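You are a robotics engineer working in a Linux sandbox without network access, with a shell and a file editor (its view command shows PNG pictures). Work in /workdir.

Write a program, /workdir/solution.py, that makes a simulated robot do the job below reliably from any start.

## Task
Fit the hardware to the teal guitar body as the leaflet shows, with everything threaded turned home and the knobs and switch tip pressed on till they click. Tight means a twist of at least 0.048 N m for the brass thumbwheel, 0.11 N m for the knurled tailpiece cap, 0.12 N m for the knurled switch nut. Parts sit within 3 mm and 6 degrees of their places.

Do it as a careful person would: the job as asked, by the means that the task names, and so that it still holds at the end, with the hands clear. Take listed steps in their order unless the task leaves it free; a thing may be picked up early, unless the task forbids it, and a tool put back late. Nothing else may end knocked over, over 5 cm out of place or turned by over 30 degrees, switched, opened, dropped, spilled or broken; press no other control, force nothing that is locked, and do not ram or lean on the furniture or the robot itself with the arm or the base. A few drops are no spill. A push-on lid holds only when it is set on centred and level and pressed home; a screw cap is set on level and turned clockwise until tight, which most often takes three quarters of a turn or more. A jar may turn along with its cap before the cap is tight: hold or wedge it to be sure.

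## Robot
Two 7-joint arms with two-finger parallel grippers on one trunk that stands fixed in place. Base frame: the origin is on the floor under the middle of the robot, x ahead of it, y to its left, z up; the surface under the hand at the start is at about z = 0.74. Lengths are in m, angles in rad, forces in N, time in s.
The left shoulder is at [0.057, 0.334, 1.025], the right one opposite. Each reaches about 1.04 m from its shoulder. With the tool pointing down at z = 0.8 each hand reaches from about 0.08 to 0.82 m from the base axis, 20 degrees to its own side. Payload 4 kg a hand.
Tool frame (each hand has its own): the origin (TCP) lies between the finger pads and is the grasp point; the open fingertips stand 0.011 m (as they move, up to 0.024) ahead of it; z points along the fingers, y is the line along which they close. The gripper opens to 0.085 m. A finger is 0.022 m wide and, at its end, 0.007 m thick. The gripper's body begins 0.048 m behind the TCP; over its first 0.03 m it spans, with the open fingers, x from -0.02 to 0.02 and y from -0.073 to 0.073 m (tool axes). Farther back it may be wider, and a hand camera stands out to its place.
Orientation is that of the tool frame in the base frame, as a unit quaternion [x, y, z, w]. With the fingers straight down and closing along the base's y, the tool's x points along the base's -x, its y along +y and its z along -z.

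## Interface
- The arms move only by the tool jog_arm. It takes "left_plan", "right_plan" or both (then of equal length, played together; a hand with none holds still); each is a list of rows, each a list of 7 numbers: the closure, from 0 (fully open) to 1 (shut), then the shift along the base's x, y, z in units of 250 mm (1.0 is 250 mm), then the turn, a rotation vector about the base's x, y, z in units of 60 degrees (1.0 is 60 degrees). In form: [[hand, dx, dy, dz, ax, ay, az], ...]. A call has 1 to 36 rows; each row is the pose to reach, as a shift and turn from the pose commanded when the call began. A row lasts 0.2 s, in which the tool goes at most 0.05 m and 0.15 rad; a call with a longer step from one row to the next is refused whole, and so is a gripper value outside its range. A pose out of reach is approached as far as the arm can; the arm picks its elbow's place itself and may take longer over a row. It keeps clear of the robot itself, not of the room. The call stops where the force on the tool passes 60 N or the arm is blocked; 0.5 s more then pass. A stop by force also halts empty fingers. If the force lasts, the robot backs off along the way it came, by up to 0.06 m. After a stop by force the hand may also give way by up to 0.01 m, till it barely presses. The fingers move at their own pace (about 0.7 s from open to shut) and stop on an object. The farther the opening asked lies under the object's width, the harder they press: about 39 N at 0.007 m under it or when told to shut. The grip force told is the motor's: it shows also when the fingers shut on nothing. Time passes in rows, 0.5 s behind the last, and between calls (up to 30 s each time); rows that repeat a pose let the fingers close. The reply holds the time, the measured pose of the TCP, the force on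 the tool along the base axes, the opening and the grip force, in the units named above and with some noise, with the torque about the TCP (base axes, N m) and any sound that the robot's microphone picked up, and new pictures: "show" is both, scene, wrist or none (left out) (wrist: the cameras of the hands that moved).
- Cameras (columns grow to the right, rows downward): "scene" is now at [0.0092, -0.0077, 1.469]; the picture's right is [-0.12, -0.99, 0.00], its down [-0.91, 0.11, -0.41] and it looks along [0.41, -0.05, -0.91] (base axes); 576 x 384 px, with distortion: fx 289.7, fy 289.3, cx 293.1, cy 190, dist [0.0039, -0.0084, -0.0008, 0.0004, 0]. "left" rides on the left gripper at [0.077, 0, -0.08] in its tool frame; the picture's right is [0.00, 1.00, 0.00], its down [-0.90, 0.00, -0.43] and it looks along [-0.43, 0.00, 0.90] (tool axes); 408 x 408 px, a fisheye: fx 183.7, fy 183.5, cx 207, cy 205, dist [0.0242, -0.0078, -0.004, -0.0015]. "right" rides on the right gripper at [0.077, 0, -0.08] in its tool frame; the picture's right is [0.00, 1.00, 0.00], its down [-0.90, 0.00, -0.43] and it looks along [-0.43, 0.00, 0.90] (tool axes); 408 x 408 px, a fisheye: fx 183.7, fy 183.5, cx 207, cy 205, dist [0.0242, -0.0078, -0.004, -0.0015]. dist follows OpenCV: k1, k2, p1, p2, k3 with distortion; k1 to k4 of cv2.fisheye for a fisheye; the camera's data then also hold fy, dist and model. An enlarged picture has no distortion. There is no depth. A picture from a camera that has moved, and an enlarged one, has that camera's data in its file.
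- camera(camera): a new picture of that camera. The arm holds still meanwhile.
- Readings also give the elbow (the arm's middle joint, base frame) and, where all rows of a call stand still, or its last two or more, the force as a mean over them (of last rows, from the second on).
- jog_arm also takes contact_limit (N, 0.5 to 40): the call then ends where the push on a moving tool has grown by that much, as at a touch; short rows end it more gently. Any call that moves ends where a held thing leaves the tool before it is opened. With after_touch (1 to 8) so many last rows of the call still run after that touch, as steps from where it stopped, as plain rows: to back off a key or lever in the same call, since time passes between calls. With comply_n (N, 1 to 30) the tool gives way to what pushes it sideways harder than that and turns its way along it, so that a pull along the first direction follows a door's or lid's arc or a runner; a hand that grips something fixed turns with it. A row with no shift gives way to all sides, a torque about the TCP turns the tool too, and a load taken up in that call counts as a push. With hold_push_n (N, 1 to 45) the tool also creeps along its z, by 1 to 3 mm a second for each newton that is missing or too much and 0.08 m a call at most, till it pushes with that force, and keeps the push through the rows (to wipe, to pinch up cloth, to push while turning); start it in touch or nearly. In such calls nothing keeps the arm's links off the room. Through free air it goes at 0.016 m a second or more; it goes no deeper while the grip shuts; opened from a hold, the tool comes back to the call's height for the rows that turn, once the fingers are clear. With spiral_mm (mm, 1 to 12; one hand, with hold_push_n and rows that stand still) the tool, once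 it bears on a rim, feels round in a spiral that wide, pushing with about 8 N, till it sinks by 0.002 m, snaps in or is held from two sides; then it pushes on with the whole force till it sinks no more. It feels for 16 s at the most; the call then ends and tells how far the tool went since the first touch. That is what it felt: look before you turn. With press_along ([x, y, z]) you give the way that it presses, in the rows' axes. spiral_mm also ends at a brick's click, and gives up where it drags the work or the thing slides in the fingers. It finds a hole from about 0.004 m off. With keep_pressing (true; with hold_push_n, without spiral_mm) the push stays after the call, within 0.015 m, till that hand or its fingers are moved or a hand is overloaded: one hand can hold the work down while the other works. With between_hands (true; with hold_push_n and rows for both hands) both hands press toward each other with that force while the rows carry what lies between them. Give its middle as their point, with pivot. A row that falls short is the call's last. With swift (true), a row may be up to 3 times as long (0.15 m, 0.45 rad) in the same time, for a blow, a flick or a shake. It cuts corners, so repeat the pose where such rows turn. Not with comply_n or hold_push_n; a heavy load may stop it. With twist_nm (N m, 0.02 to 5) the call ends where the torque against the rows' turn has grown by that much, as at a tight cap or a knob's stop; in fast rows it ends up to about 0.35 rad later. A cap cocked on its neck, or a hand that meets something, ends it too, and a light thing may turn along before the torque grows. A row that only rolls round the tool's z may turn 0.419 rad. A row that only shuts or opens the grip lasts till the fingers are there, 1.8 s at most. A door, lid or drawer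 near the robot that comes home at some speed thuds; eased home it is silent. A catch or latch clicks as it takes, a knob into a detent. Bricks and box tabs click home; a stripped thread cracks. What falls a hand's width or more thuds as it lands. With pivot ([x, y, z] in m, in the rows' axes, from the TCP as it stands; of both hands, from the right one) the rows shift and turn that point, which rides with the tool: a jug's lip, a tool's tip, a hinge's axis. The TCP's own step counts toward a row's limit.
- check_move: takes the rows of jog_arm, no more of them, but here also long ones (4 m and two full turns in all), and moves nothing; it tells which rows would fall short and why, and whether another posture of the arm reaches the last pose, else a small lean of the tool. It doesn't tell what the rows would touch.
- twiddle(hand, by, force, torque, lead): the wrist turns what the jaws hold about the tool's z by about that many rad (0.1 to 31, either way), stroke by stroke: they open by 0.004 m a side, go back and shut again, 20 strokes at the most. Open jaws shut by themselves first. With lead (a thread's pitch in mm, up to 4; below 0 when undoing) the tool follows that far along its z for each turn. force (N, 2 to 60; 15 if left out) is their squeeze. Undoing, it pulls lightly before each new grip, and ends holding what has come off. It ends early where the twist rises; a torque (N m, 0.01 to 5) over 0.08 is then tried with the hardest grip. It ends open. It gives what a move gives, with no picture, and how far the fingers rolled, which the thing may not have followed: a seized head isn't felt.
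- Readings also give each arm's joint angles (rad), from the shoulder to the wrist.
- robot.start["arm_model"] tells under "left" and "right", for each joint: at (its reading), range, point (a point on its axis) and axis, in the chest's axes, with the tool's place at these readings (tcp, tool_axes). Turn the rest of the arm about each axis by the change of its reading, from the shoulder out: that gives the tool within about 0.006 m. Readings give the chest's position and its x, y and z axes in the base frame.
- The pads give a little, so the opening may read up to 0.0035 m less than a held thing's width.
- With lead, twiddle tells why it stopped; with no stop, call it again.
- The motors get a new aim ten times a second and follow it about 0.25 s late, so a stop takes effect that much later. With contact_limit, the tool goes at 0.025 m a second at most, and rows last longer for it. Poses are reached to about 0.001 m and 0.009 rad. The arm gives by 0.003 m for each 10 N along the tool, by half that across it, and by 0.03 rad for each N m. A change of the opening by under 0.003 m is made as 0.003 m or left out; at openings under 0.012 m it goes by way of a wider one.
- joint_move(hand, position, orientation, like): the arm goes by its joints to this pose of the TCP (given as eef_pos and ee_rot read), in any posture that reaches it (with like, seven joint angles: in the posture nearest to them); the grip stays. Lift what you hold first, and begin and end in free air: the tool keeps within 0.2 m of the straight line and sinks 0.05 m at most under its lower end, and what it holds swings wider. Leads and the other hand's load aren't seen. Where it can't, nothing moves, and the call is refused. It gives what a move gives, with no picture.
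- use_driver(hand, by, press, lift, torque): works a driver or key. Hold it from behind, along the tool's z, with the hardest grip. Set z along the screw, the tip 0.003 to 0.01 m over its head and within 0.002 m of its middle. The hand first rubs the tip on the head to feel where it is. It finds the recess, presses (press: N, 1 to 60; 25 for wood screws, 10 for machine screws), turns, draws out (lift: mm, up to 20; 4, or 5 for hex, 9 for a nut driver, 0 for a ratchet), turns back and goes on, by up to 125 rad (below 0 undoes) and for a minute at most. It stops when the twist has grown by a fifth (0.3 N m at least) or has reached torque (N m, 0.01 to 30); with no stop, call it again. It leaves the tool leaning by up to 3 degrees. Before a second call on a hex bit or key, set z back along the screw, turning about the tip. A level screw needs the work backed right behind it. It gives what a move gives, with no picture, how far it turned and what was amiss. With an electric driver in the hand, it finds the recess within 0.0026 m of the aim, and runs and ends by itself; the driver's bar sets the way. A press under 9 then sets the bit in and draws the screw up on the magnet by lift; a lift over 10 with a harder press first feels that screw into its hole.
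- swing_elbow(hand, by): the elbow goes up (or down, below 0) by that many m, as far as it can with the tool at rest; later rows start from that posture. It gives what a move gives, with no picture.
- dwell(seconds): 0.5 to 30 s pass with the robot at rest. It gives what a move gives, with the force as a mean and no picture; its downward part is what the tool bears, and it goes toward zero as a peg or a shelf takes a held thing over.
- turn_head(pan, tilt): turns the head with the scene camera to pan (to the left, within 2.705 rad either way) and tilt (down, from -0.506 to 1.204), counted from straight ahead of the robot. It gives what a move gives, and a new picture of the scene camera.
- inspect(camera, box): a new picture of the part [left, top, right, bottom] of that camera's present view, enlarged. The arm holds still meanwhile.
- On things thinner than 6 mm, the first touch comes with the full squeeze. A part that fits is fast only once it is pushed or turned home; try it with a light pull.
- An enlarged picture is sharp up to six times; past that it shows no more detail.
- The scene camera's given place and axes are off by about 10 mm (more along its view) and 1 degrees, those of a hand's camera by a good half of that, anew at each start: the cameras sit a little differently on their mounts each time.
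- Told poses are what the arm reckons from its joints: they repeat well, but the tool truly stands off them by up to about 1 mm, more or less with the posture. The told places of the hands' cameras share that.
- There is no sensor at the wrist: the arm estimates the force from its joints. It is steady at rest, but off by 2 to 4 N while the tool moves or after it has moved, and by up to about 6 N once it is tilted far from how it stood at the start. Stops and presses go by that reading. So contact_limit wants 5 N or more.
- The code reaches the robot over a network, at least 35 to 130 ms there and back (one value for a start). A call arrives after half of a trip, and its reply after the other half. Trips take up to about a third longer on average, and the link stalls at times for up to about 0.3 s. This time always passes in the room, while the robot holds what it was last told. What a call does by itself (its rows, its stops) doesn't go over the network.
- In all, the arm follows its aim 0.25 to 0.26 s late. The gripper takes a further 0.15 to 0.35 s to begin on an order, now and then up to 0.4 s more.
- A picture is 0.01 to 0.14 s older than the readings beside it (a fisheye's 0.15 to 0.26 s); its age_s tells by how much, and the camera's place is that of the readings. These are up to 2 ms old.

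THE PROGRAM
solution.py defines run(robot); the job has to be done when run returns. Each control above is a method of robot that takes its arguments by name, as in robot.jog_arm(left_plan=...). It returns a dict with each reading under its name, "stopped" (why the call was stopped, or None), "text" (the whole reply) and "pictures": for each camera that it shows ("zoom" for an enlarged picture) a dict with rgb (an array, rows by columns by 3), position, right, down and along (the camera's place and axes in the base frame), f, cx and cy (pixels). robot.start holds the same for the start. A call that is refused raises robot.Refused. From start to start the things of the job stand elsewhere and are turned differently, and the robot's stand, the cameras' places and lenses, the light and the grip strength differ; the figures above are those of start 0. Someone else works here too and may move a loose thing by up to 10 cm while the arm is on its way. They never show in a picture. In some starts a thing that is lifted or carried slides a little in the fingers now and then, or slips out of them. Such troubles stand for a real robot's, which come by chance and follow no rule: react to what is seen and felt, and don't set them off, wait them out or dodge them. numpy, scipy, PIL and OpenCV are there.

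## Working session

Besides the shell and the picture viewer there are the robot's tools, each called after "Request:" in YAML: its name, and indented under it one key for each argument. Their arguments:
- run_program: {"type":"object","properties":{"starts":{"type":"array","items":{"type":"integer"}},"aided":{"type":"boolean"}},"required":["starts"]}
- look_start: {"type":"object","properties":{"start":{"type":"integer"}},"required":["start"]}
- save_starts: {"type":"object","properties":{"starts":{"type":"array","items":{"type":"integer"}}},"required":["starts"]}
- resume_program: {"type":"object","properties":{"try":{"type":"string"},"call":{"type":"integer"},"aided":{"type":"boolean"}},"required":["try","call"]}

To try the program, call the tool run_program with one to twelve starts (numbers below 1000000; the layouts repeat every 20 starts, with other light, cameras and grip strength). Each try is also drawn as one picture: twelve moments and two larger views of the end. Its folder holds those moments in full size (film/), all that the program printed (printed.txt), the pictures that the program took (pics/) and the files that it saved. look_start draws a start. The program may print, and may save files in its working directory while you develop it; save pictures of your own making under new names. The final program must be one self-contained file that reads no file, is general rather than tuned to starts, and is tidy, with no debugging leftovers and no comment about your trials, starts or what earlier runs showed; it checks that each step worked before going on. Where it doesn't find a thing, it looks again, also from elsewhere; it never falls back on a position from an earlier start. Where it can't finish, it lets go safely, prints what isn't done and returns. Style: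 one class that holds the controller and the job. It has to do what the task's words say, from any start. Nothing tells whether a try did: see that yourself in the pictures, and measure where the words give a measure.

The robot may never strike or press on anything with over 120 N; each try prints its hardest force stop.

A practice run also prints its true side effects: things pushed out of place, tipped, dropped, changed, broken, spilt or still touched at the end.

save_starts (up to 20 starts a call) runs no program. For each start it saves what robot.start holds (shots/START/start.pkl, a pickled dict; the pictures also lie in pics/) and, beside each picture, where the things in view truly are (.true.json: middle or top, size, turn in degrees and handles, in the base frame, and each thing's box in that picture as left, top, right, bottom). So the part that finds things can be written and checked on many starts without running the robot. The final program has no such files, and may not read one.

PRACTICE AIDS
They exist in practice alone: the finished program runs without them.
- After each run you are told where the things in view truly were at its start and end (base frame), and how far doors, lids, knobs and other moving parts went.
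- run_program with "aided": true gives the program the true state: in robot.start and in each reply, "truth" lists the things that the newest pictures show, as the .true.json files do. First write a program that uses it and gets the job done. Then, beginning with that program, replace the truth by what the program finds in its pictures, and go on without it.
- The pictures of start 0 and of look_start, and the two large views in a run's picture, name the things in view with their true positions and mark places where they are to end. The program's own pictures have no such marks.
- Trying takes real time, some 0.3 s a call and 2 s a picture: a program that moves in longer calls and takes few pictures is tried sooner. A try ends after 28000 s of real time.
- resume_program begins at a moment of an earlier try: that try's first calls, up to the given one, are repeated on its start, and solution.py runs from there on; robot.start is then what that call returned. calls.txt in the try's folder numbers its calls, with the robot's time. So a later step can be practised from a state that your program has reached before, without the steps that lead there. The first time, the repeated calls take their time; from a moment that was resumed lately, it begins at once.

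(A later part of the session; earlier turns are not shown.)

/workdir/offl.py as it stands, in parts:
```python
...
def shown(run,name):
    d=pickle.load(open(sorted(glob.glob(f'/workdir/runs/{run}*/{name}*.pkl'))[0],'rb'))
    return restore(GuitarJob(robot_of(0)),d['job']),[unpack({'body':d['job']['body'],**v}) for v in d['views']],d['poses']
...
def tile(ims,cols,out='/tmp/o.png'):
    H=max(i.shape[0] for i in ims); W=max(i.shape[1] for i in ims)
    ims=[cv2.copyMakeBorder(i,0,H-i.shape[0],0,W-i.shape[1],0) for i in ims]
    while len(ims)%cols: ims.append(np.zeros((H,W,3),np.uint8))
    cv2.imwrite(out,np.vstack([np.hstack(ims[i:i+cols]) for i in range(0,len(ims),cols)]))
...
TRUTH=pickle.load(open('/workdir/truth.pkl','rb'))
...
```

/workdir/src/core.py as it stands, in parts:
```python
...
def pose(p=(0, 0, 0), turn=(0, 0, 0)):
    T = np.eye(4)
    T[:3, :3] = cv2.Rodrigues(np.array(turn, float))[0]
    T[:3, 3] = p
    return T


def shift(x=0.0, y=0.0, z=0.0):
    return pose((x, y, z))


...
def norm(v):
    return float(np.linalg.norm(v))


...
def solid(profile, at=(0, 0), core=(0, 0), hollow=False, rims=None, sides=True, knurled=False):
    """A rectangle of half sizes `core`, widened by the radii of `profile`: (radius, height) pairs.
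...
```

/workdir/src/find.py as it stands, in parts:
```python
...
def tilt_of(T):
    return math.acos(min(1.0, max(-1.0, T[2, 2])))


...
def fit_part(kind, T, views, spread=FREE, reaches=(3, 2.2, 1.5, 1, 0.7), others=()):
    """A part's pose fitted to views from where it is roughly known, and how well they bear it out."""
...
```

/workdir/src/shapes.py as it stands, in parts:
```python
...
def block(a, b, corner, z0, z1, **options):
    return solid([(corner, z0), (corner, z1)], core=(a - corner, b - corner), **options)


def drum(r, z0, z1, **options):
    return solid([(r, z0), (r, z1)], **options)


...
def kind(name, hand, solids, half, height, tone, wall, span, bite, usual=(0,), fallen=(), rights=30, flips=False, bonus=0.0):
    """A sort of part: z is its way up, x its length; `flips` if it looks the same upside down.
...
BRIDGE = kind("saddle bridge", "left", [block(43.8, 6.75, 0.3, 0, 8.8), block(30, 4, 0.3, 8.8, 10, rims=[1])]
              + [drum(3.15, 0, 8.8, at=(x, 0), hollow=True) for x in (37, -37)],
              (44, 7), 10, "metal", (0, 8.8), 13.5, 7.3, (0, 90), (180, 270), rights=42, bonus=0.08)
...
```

View /tmp/o1.png

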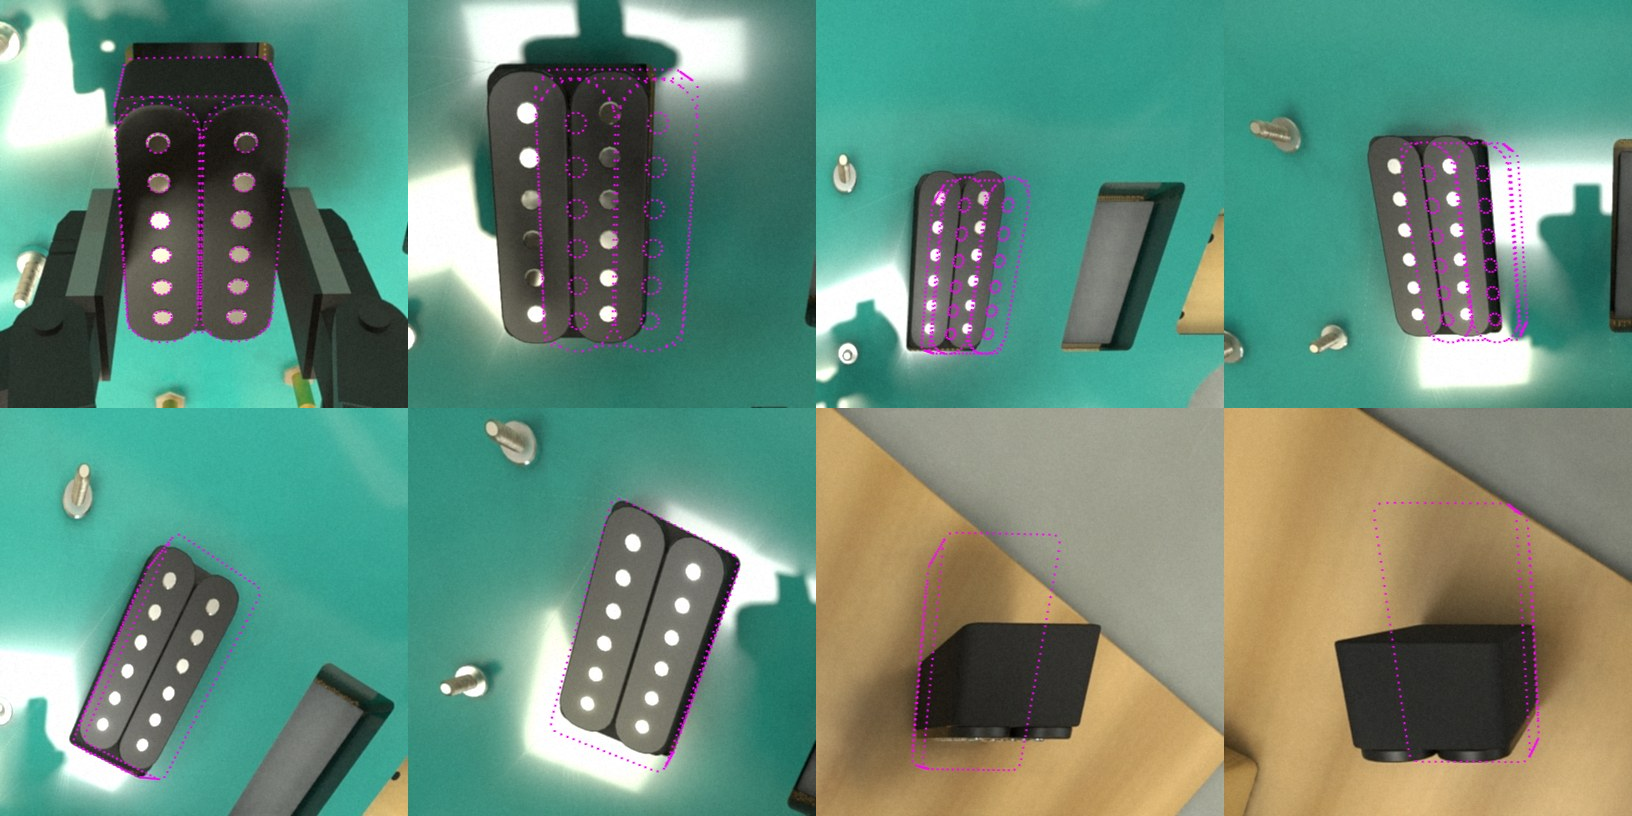

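View /tmp/o.png

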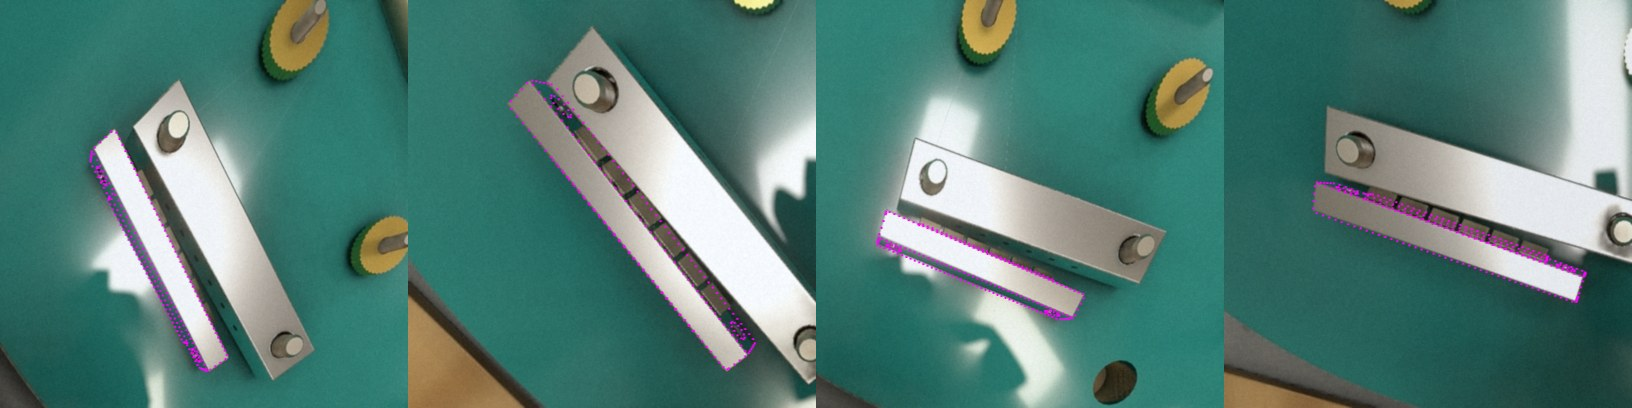

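```bash
cd /workdir && cat > /tmp/t.py <<'EOF'
exec(open('/workdir/offl.py').read())
for t in TRUTH[7]: print(t['name'],t['size'],t['foot_top_z'])
ims=[]
for run,n in (('032_start65','058'),('032_start65','059'),('032_start65','062'),('032_start65','065')):
    j,vs,poses=shown(run,n)
    for v in vs[-2:]: ims.append(cv2.resize(v.rgb[:,:,::-1],None,fx=1.3,fy=1.3,interpolation=cv2.INTER_CUBIC))
tile(ims[:6],3)
EOF
python3 /tmp/t.py
```

```text
teal guitar body [0.436, 0.315, 0.069] [0.74, 0.809]
grey foam pad [0.034, 0.066, 0.012] [0.748, 0.76]
silver neck pickup [0.038, 0.07, 0.028] [0.748, 0.776]
cream pickup ring [0.047, 0.088, 0.009] [0.74, 0.765]
grey foam pad [0.034, 0.066, 0.012] [0.74, 0.768]
black bridge pickup [0.038, 0.07, 0.028] [0.74, 0.768]
cream pickup ring [0.047, 0.088, 0.009] [0.748, 0.757]
saddle bridge [0.014, 0.088, 0.012] [0.748, 0.76]
tailpiece bar [0.018, 0.102, 0.014] [0.741, 0.756]
round jack plate [0.032, 0.032, 0.026] [0.731, 0.774]
cream switch washer [0.03, 0.029, 0.002] [0.755, 0.757]
brass thumbwheel [0.018, 0.017, 0.005] [0.755, 0.76]
knurled tailpiece cap [0.016, 0.015, 0.014] [0.748, 0.762]
brass thumbwheel [0.018, 0.017, 0.005] [0.755, 0.76]
black volume knob [0.024, 0.022, 0.017] [0.748, 0.765]
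black volume knob [0.024, 0.022, 0.017] [0.748, 0.765]
```

View /tmp/o.png

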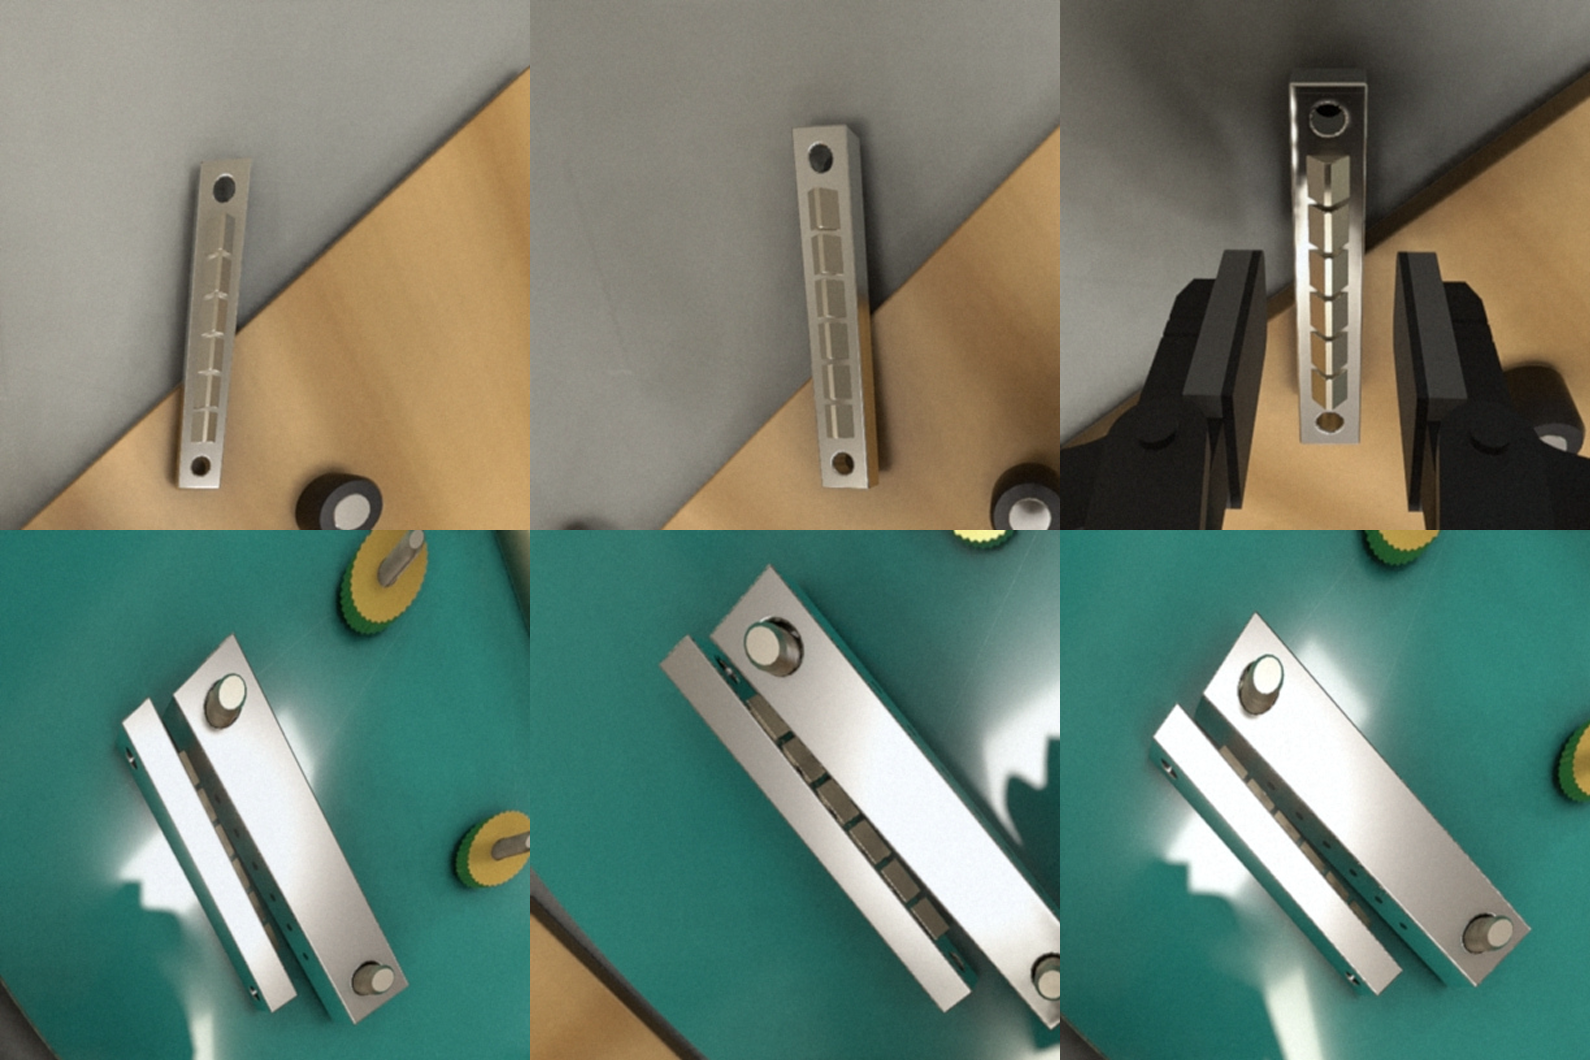

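```bash
cd /workdir && cat > /tmp/t.py <<'EOF'
exec(open('/workdir/offl.py').read())
import re
cases=[]
for run in sorted(glob.glob('/workdir/runs/032_start*')):
    L=open(run+'/log.txt').read().split('===== saddle')
    if len(L)<2: continue
    L=L[1].split('=====')[0]
    names=re.findall(r'-> (\d+)_(?:examine|hover|check)',L)
    if '65' in run: names=['058','062','063','065','067','069']
    elif run[-1] not in '6912': continue
    for n in names: cases.append((run[-2:],n,*shown(run.split('/')[-1],n)))
base=[block(43.8, 6.75, 0.3, 0, 8.8)]; holes=[drum(3.15, 0, 8.8, at=(x, 0), hollow=True) for x in (37, -37)]
V={'old':[block(30, 4, 0.3, 8.8, 10, rims=[1])],
 'roof':[solid([(3.6,8.8),(0.3,12)],core=(27.5,0.4))],
 'roof1':[solid([(3.6,8.8),(0.3,12)],core=(27.5,0.4),rims=[1])],
 'ridge':[block(30,0.7,0.3,8.8,12,rims=[1])],
 'ridge+':[block(30,0.7,0.3,8.8,12,rims=[1]),block(30,4,0.3,8.8,9.2,rims=[1])],
 'none':[]}
R=[]
for r,n,j,vs,poses in cases:
    row=[]
    for k,s in V.items():
        BRIDGE.solids=base+s+holes
        others=[(p.kind.solids,p.pose) for p in j.parts if p.pose is not None and p.kind is not BRIDGE and norm(p.pose[:3,3]-poses[0][:3,3])<100]
        row.append(max(fit_part(BRIDGE,T,vs,others=others)[1] for T in (poses[0],shift(z=1)@poses[0])))
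    print(r,n,round(math.degrees(tilt_of(poses[0]))),np.array(row)); R.append(row)
print(list(V),np.mean(R,0))
EOF
python3 /tmp/t.py
```

```text
56 057 0 [0.78 0.81 0.81 0.74 0.8  0.74]
56 058 0 [0.8  0.77 0.77 0.75 0.73 0.89]
56 061 0 [0.89 0.89 0.89 0.91 0.9  0.9 ]
59 063 0 [0.8  0.82 0.82 0.75 0.8  0.77]
59 064 0 [0.87 0.88 0.88 0.9  0.88 0.91]
59 067 0 [0.84 0.86 0.86 0.89 0.86 0.88]
61 060 0 [0.82 0.85 0.85 0.78 0.82 0.81]
61 061 0 [0.85 0.82 0.82 0.85 0.83 0.92]
61 064 0 [0.86 0.86 0.86 0.87 0.87 0.89]
62 058 0 [0.83 0.85 0.85 0.79 0.83 0.81]
62 059 0 [0.86 0.83 0.83 0.82 0.82 0.89]
62 062 0 [0.86 0.88 0.88 0.91 0.89 0.9 ]
65 058 11 [0.78 0.82 0.82 0.79 0.79 0.83]
65 062 95 [0.65 0.73 0.72 0.72 0.69 0.71]
65 063 90 [0.58 0.66 0.66 0.68 0.62 0.66]
65 065 90 [0.63 0.52 0.56 0.56 0.51 0.71]
65 067 97 [0.6  0.78 0.75 0.74 0.73 0.75]
65 069 90 [0.6  0.68 0.68 0.7  0.64 0.68]
66 064 0 [0.8  0.83 0.83 0.77 0.82 0.77]
66 065 0 [0.88 0.84 0.84 0.82 0.81 0.93]
66 068 0 [0.83 0.83 0.83 0.84 0.83 0.85]
['old', 'roof', 'roof1', 'ridge', 'ridge+', 'none'] [0.78 0.8  0.8  0.79 0.78 0.82]
```

```bash
cd /workdir && awk '/===== saddle/{f=1} f' runs/032_start65/log.txt | grep -v -e '->' | cut -c1-190 | sed -n '55,100p'; cat exp11.py
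```

```text
[1742s 3786r #886] examined saddle bridge [716.55 345.28 749.63] [0.64 1.1  1.44] tilt 96.56 fit 0.42 colour 0.00
[1742s 3786r #886] SETBACK the saddle bridge isn't where it was expected 
[1757s 3806r #897] found saddle bridge [716.12 374.49 739.25] tilt 92.45 fit 0.61 effort 1
[1772s 3824r #903] examined saddle bridge [715.92 368.86 751.71] [-0.2  -5.63 12.46] tilt 83.87 fit 0.53 colour 0.00
[1772s 3824r #903] SETBACK the saddle bridge isn't where it was expected 
[1786s 3851r #914] found saddle bridge [716.24 376.79 739.89] tilt 92.53 fit 0.59 effort 1
[1805s 3874r #920] examined saddle bridge [715.31 385.73 740.35] [-0.93  8.94  0.46] tilt 99.49 fit 0.62 colour 0.00
[1817s 3893r #923] dragged [ 3.39 -7.24  0.  ] [-0.04  2.34 -1.2 ] [-1.3, 3.4, 4.7]
[1819s 3897r #924] SETBACK there was no room for the fingers at the saddle bridge 
[1830s 3915r #932] examined saddle bridge [718.3  377.65 752.39] [-0.39 -0.84 12.04] tilt 94.32 fit 0.45 colour 0.00
[1830s 3915r #932] SETBACK the saddle bridge isn't where it was expected 
[1846s 3941r #943] found saddle bridge [717.21 357.8  740.22] tilt 92.87 fit 0.60 effort 1
[1864s 3962r #949] examined saddle bridge [717.4  356.78 751.47] [ 0.19 -1.02 11.25] tilt 86.05 fit 0.60 colour 0.00
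[1872s 3969r #952] hover [-0.32 -0.43 -0.  ] fit 0.57 yaw, tip -1.58 [ 0.07  0.03 -0.  ] cost 18.37 (19.7, 9.7) False depth 4.75
[1875s 3971r #954] gripped 0.00 18.50 short -0.28 [ 0.16  0.25  0.17 -0.08  0.    0.12]
[1875s 3971r #954] SETBACK the saddle bridge was missed 
[1889s 3997r #966] found saddle bridge [717.35 371.7  738.93] tilt 92.51 fit 0.61 effort 1
[1910s 4022r #972] examined saddle bridge [716.56 380.66 740.49] [-0.79  8.96  1.56] tilt 100.03 fit 0.60 colour 0.00
[1920s 4040r #975] dragged [-2.34  7.65  0.  ] [ 2.2  -1.93 -1.3 ] [1.8, -3.1, 3.3]
[1921s 4043r #976] SETBACK there was no room for the fingers at the saddle bridge 
[1932s 4061r #984] examined saddle bridge [716.93 385.44 742.7 ] [ 2.7  -2.87  2.22] tilt 90.00 fit 0.56 colour 0.00
[1932s 4061r #984] SETBACK the saddle bridge isn't where it was expected 
[1948s 4087r #995] found saddle bridge [716.87 359.14 739.72] tilt 92.01 fit 0.59 effort 1
[1968s 4111r #1001] examined saddle bridge [716.7  358.58 740.78] [-0.17 -0.56  1.06] tilt 91.74 fit 0.58 colour 0.00
[1980s 4129r #1004] dragged [-5.98 -5.31  0.  ] [ 2.17  0.98 -1.74] [1.5, 1.3, 2.5]
[1981s 4134r #1005] SETBACK there was no room for the fingers at the saddle bridge 
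[1994s 4154r #1013] examined saddle bridge [714.07 355.39 740.93] [3.35 2.12 0.15] tilt 98.86 fit 0.59 colour 0.00
[2007s 4173r #1016] dragged [ 1.23 -7.9   0.  ] [ 0.13  2.38 -1.68] [-2.2, 4.1, 5.0]
[2008s 4176r #1017] SETBACK there was no room for the fingers at the saddle bridge 
[2019s 4195r #1025] examined saddle bridge [716.35 349.16 745.22] [1.05 1.68 4.29] tilt 90.00 fit 0.47 colour 0.00
[2019s 4195r #1025] SETBACK the saddle bridge isn't where it was expected 
[2036s 4228r #1036] found saddle bridge [716.31 339.97 738.73] tilt 92.52 fit 0.59 effort 1
[2061s 4255r #1042] examined saddle bridge [716.04 346.95 740.77] [-0.27  6.97  2.05] tilt 94.85 fit 0.57 colour 0.00
[2072s 4270r #1045] dragged [6.67 4.41 0.  ] [-0.34 -0.96 -1.31] [-3.7, -0.6, 7.6]
[2073s 4274r #1046] SETBACK there was no room for the fingers at the saddle bridge 
[2086s 4290r #1054] examined saddle bridge [717.26 357.46 740.43] [-5.45  6.1  -0.34] tilt 100.82 fit 0.61 colour 0.00
[2095s 4304r #1057] dragged [-0.11  8.    0.  ] [ 1.65 -1.91 -1.56] [1.2, -2.2, 3.1]
[2097s 4307r #1058] SETBACK there was no room for the fingers at the saddle bridge 
[2106s 4322r #1066] examined saddle bridge [716.65 356.3  740.54] [-0.51 -9.16  0.11] tilt 109.30 fit 0.41 colour 0.00
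[2106s 4322r #1066] SETBACK the saddle bridge isn't where it was expected 
[2121s 4345r #1077] found saddle bridge [718.35 362.2  738.36] tilt 92.36 fit 0.59 effort 1
[2138s 4368r #1083] examined saddle bridge [717.69 362.95 739.65] [-0.66  0.75  1.29] tilt 96.84 fit 0.46 colour 0.00
[2138s 4368r #1083] SETBACK the saddle bridge isn't where it was expected 
[2152s 4391r #1094] found saddle bridge [718.27 388.32 739.04] tilt 92.94 fit 0.58 effort 1
[2170s 4409r #1100] examined saddle bridge [717.38 385.68 741.24] [-0.89 -2.64  2.2 ] tilt 98.62 fit 0.64 colour 0.00
[2180s 4424r #1103] dragged [-1.02 -7.93  0.  ] [ 1.    1.75 -2.17] [-0.8, 4.0, 5.3]
# (seat, [where to drop it instead of inserting])
PLANS={0:[(13,[('board',-100,60),('body',90,-30),('table',20,-230)])],
       1:[(13,[('table',-60,-200),('body',-70,-20),('board',20,80)])],
       3:[(0,[]),(1,[]),(2,[]),(3,[]),(4,[]),(5,[]),(13,[('body',66,-50),('body',0,-57),('body',0,-135)])],
       5:[(13,[('table',60,-185),('body',0,190),('body',100,100)])],
       6:[(13,[]),(14,[('flip',),('body',0,-135)]),(19,[('body',10,-125),('table',0,-175)])],
       2:[(19,[]),(8,[]),(10,[]),(11,[])],
       7:[(12,[]),(8,[]),(10,[]),(11,[])],
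       4:[(6,[('flip',)]),(10,[]),(11,[])],
       9:[(10,[]),(11,[]),(7,[('flip',)])],
       16:[(10,[]),(11,[]),(12,[('table',100,190)])],
       15:[(17,[]),(18,[]),(19,[('table',-80,-170),('body',60,60)])],
       12:[(13,[('table',-120,-240),('body',-110,-100),('board',-130,-30)])]}
DROPS=[]
_insert=GuitarJob.insert
def insert(j,hand,seat,entry):
    if not DROPS: return _insert(j,hand,seat,entry)
    d=DROPS.pop(0); p=j.held[hand]; j.note('INJECT',d)
    if d[0]=='flip':
        p.in_hand,p.sided=righted(p.kind,p.in_hand),True
        def tumble():
            if p.pose is None and j.held[hand] is None: j.search(hand,p)
            if j.held[hand] is None: j.pick(hand,p)
            j.set_down(hand); j.take_turn(hand); j.locate(p,j.views_round(hand,outline_of(p.kind,p.pose),0,14),9)
        j.note('FLIPPED',j.persist(hand,tumble,lambda:p.pose is not None and tilt_of(p.pose)<0.1,6)); p.sided=False
        raise Setback('injected flip')
    spot={'board':apply(j.boards[hand],(*d[1:],8)),'body':apply(j.body,(*d[1:],0)),'table':j.body[:3,3]+(*d[1:],-44)}[d[0]]
    goal=within_reach(hand,j.raised(hand,shift(*(spot-middle_of(p.kind,j.aim[hand]@p.in_hand)))@j.aim[hand],6,2),10)
    j.carry(hand,goal); j.open_to(hand,p.span+8)
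    j.robot.jog_arm(**{hand+'_plan':[[j.closure[hand],0,0,0,0,0,0]]})
    raise Setback('injected drop')
GuitarJob.insert=insert
def run(robot):
    j=seeded(robot); j.park('right'); j.park('left')
    for item,drops in PLANS[j.s]:
        seat=j.seats[item]; h=seat.kind.hand; DROPS[:]=drops
        j.note('=====',seat.kind.name,item,drops)
        ok=j.persist(h,lambda:j.fit(h,seat),lambda:seat.done,6+4*len(drops))
        print(seat.kind.name,ok)
        if not ok: j.persist(h,lambda:j.recover(h),lambda:True,1)
    for hand in sorted(j.working): j.park(hand)
```

```bash
cd /workdir; ls; wc -l src/*.py; cat build.sh; cat ed.py
```

```text
__pycache__
build.sh
cal2.py
cal3.py
calib.py
dev.py
devbase.py
devtail.py
ed.py
exp1.py
exp10.py
exp11.py
exp12.py
exp13.py
exp2.py
exp3.py
exp4.py
exp5.py
exp6.py
exp7.py
exp8.py
exp9.py
found
lg.sh
lib0.py
m_body.py
m_body2.py
m_body3.py
m_fing.py
m_outline.py
m_parts.py
m_posts.py
m_shapes2.py
mock0.py
mont.py
offl.py
old
par0.pkl
par1.pkl
par2.pkl
par3.pkl
pics
runs
seed.py
shots
solution.py
src
start0
stats.py
strips.py
t_col.py
t_crop.py
t_find.py
t_leaf.py
t_ortho.py
t_pol.py
truth.pkl
v.py
   242 src/core.py
     6 src/end.py
   309 src/find.py
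   161 src/fit.py
   283 src/grasp.py
   331 src/job.py
   370 src/motion.py
   248 src/see.py
   178 src/shapes.py
  2128 total
#!/bin/bash
# build.sh [extra files appended after devtail]  |  build.sh final
cd /workdir
F="src/core.py src/shapes.py src/fit.py src/find.py src/motion.py src/see.py src/grasp.py src/job.py"
if [ "$1" = final ]; then cat $F src/end.py | grep -v -E '^\s*self\.(note|show|note_reply)\(' > solution.py; else cat $F devtail.py "${@:-src/end.py}" > solution.py; fi
python3 -m py_compile solution.py
def sub(f, a, b, n=1):
    s=open(f).read()
    assert s.count(a)>=1, (f,a)
    if n==1: assert s.count(a)==1, (f,a,s.count(a))
    open(f,'w').write(s.replace(a,b))
C='/workdir/src/core.py'; M='/workdir/src/motion.py'; S='/workdir/src/see.py'; G='/workdir/src/grasp.py'; J='/workdir/src/job.py'; F='/workdir/src/find.py'; H='/workdir/src/shapes.py'; FIT='/workdir/src/fit.py'
```

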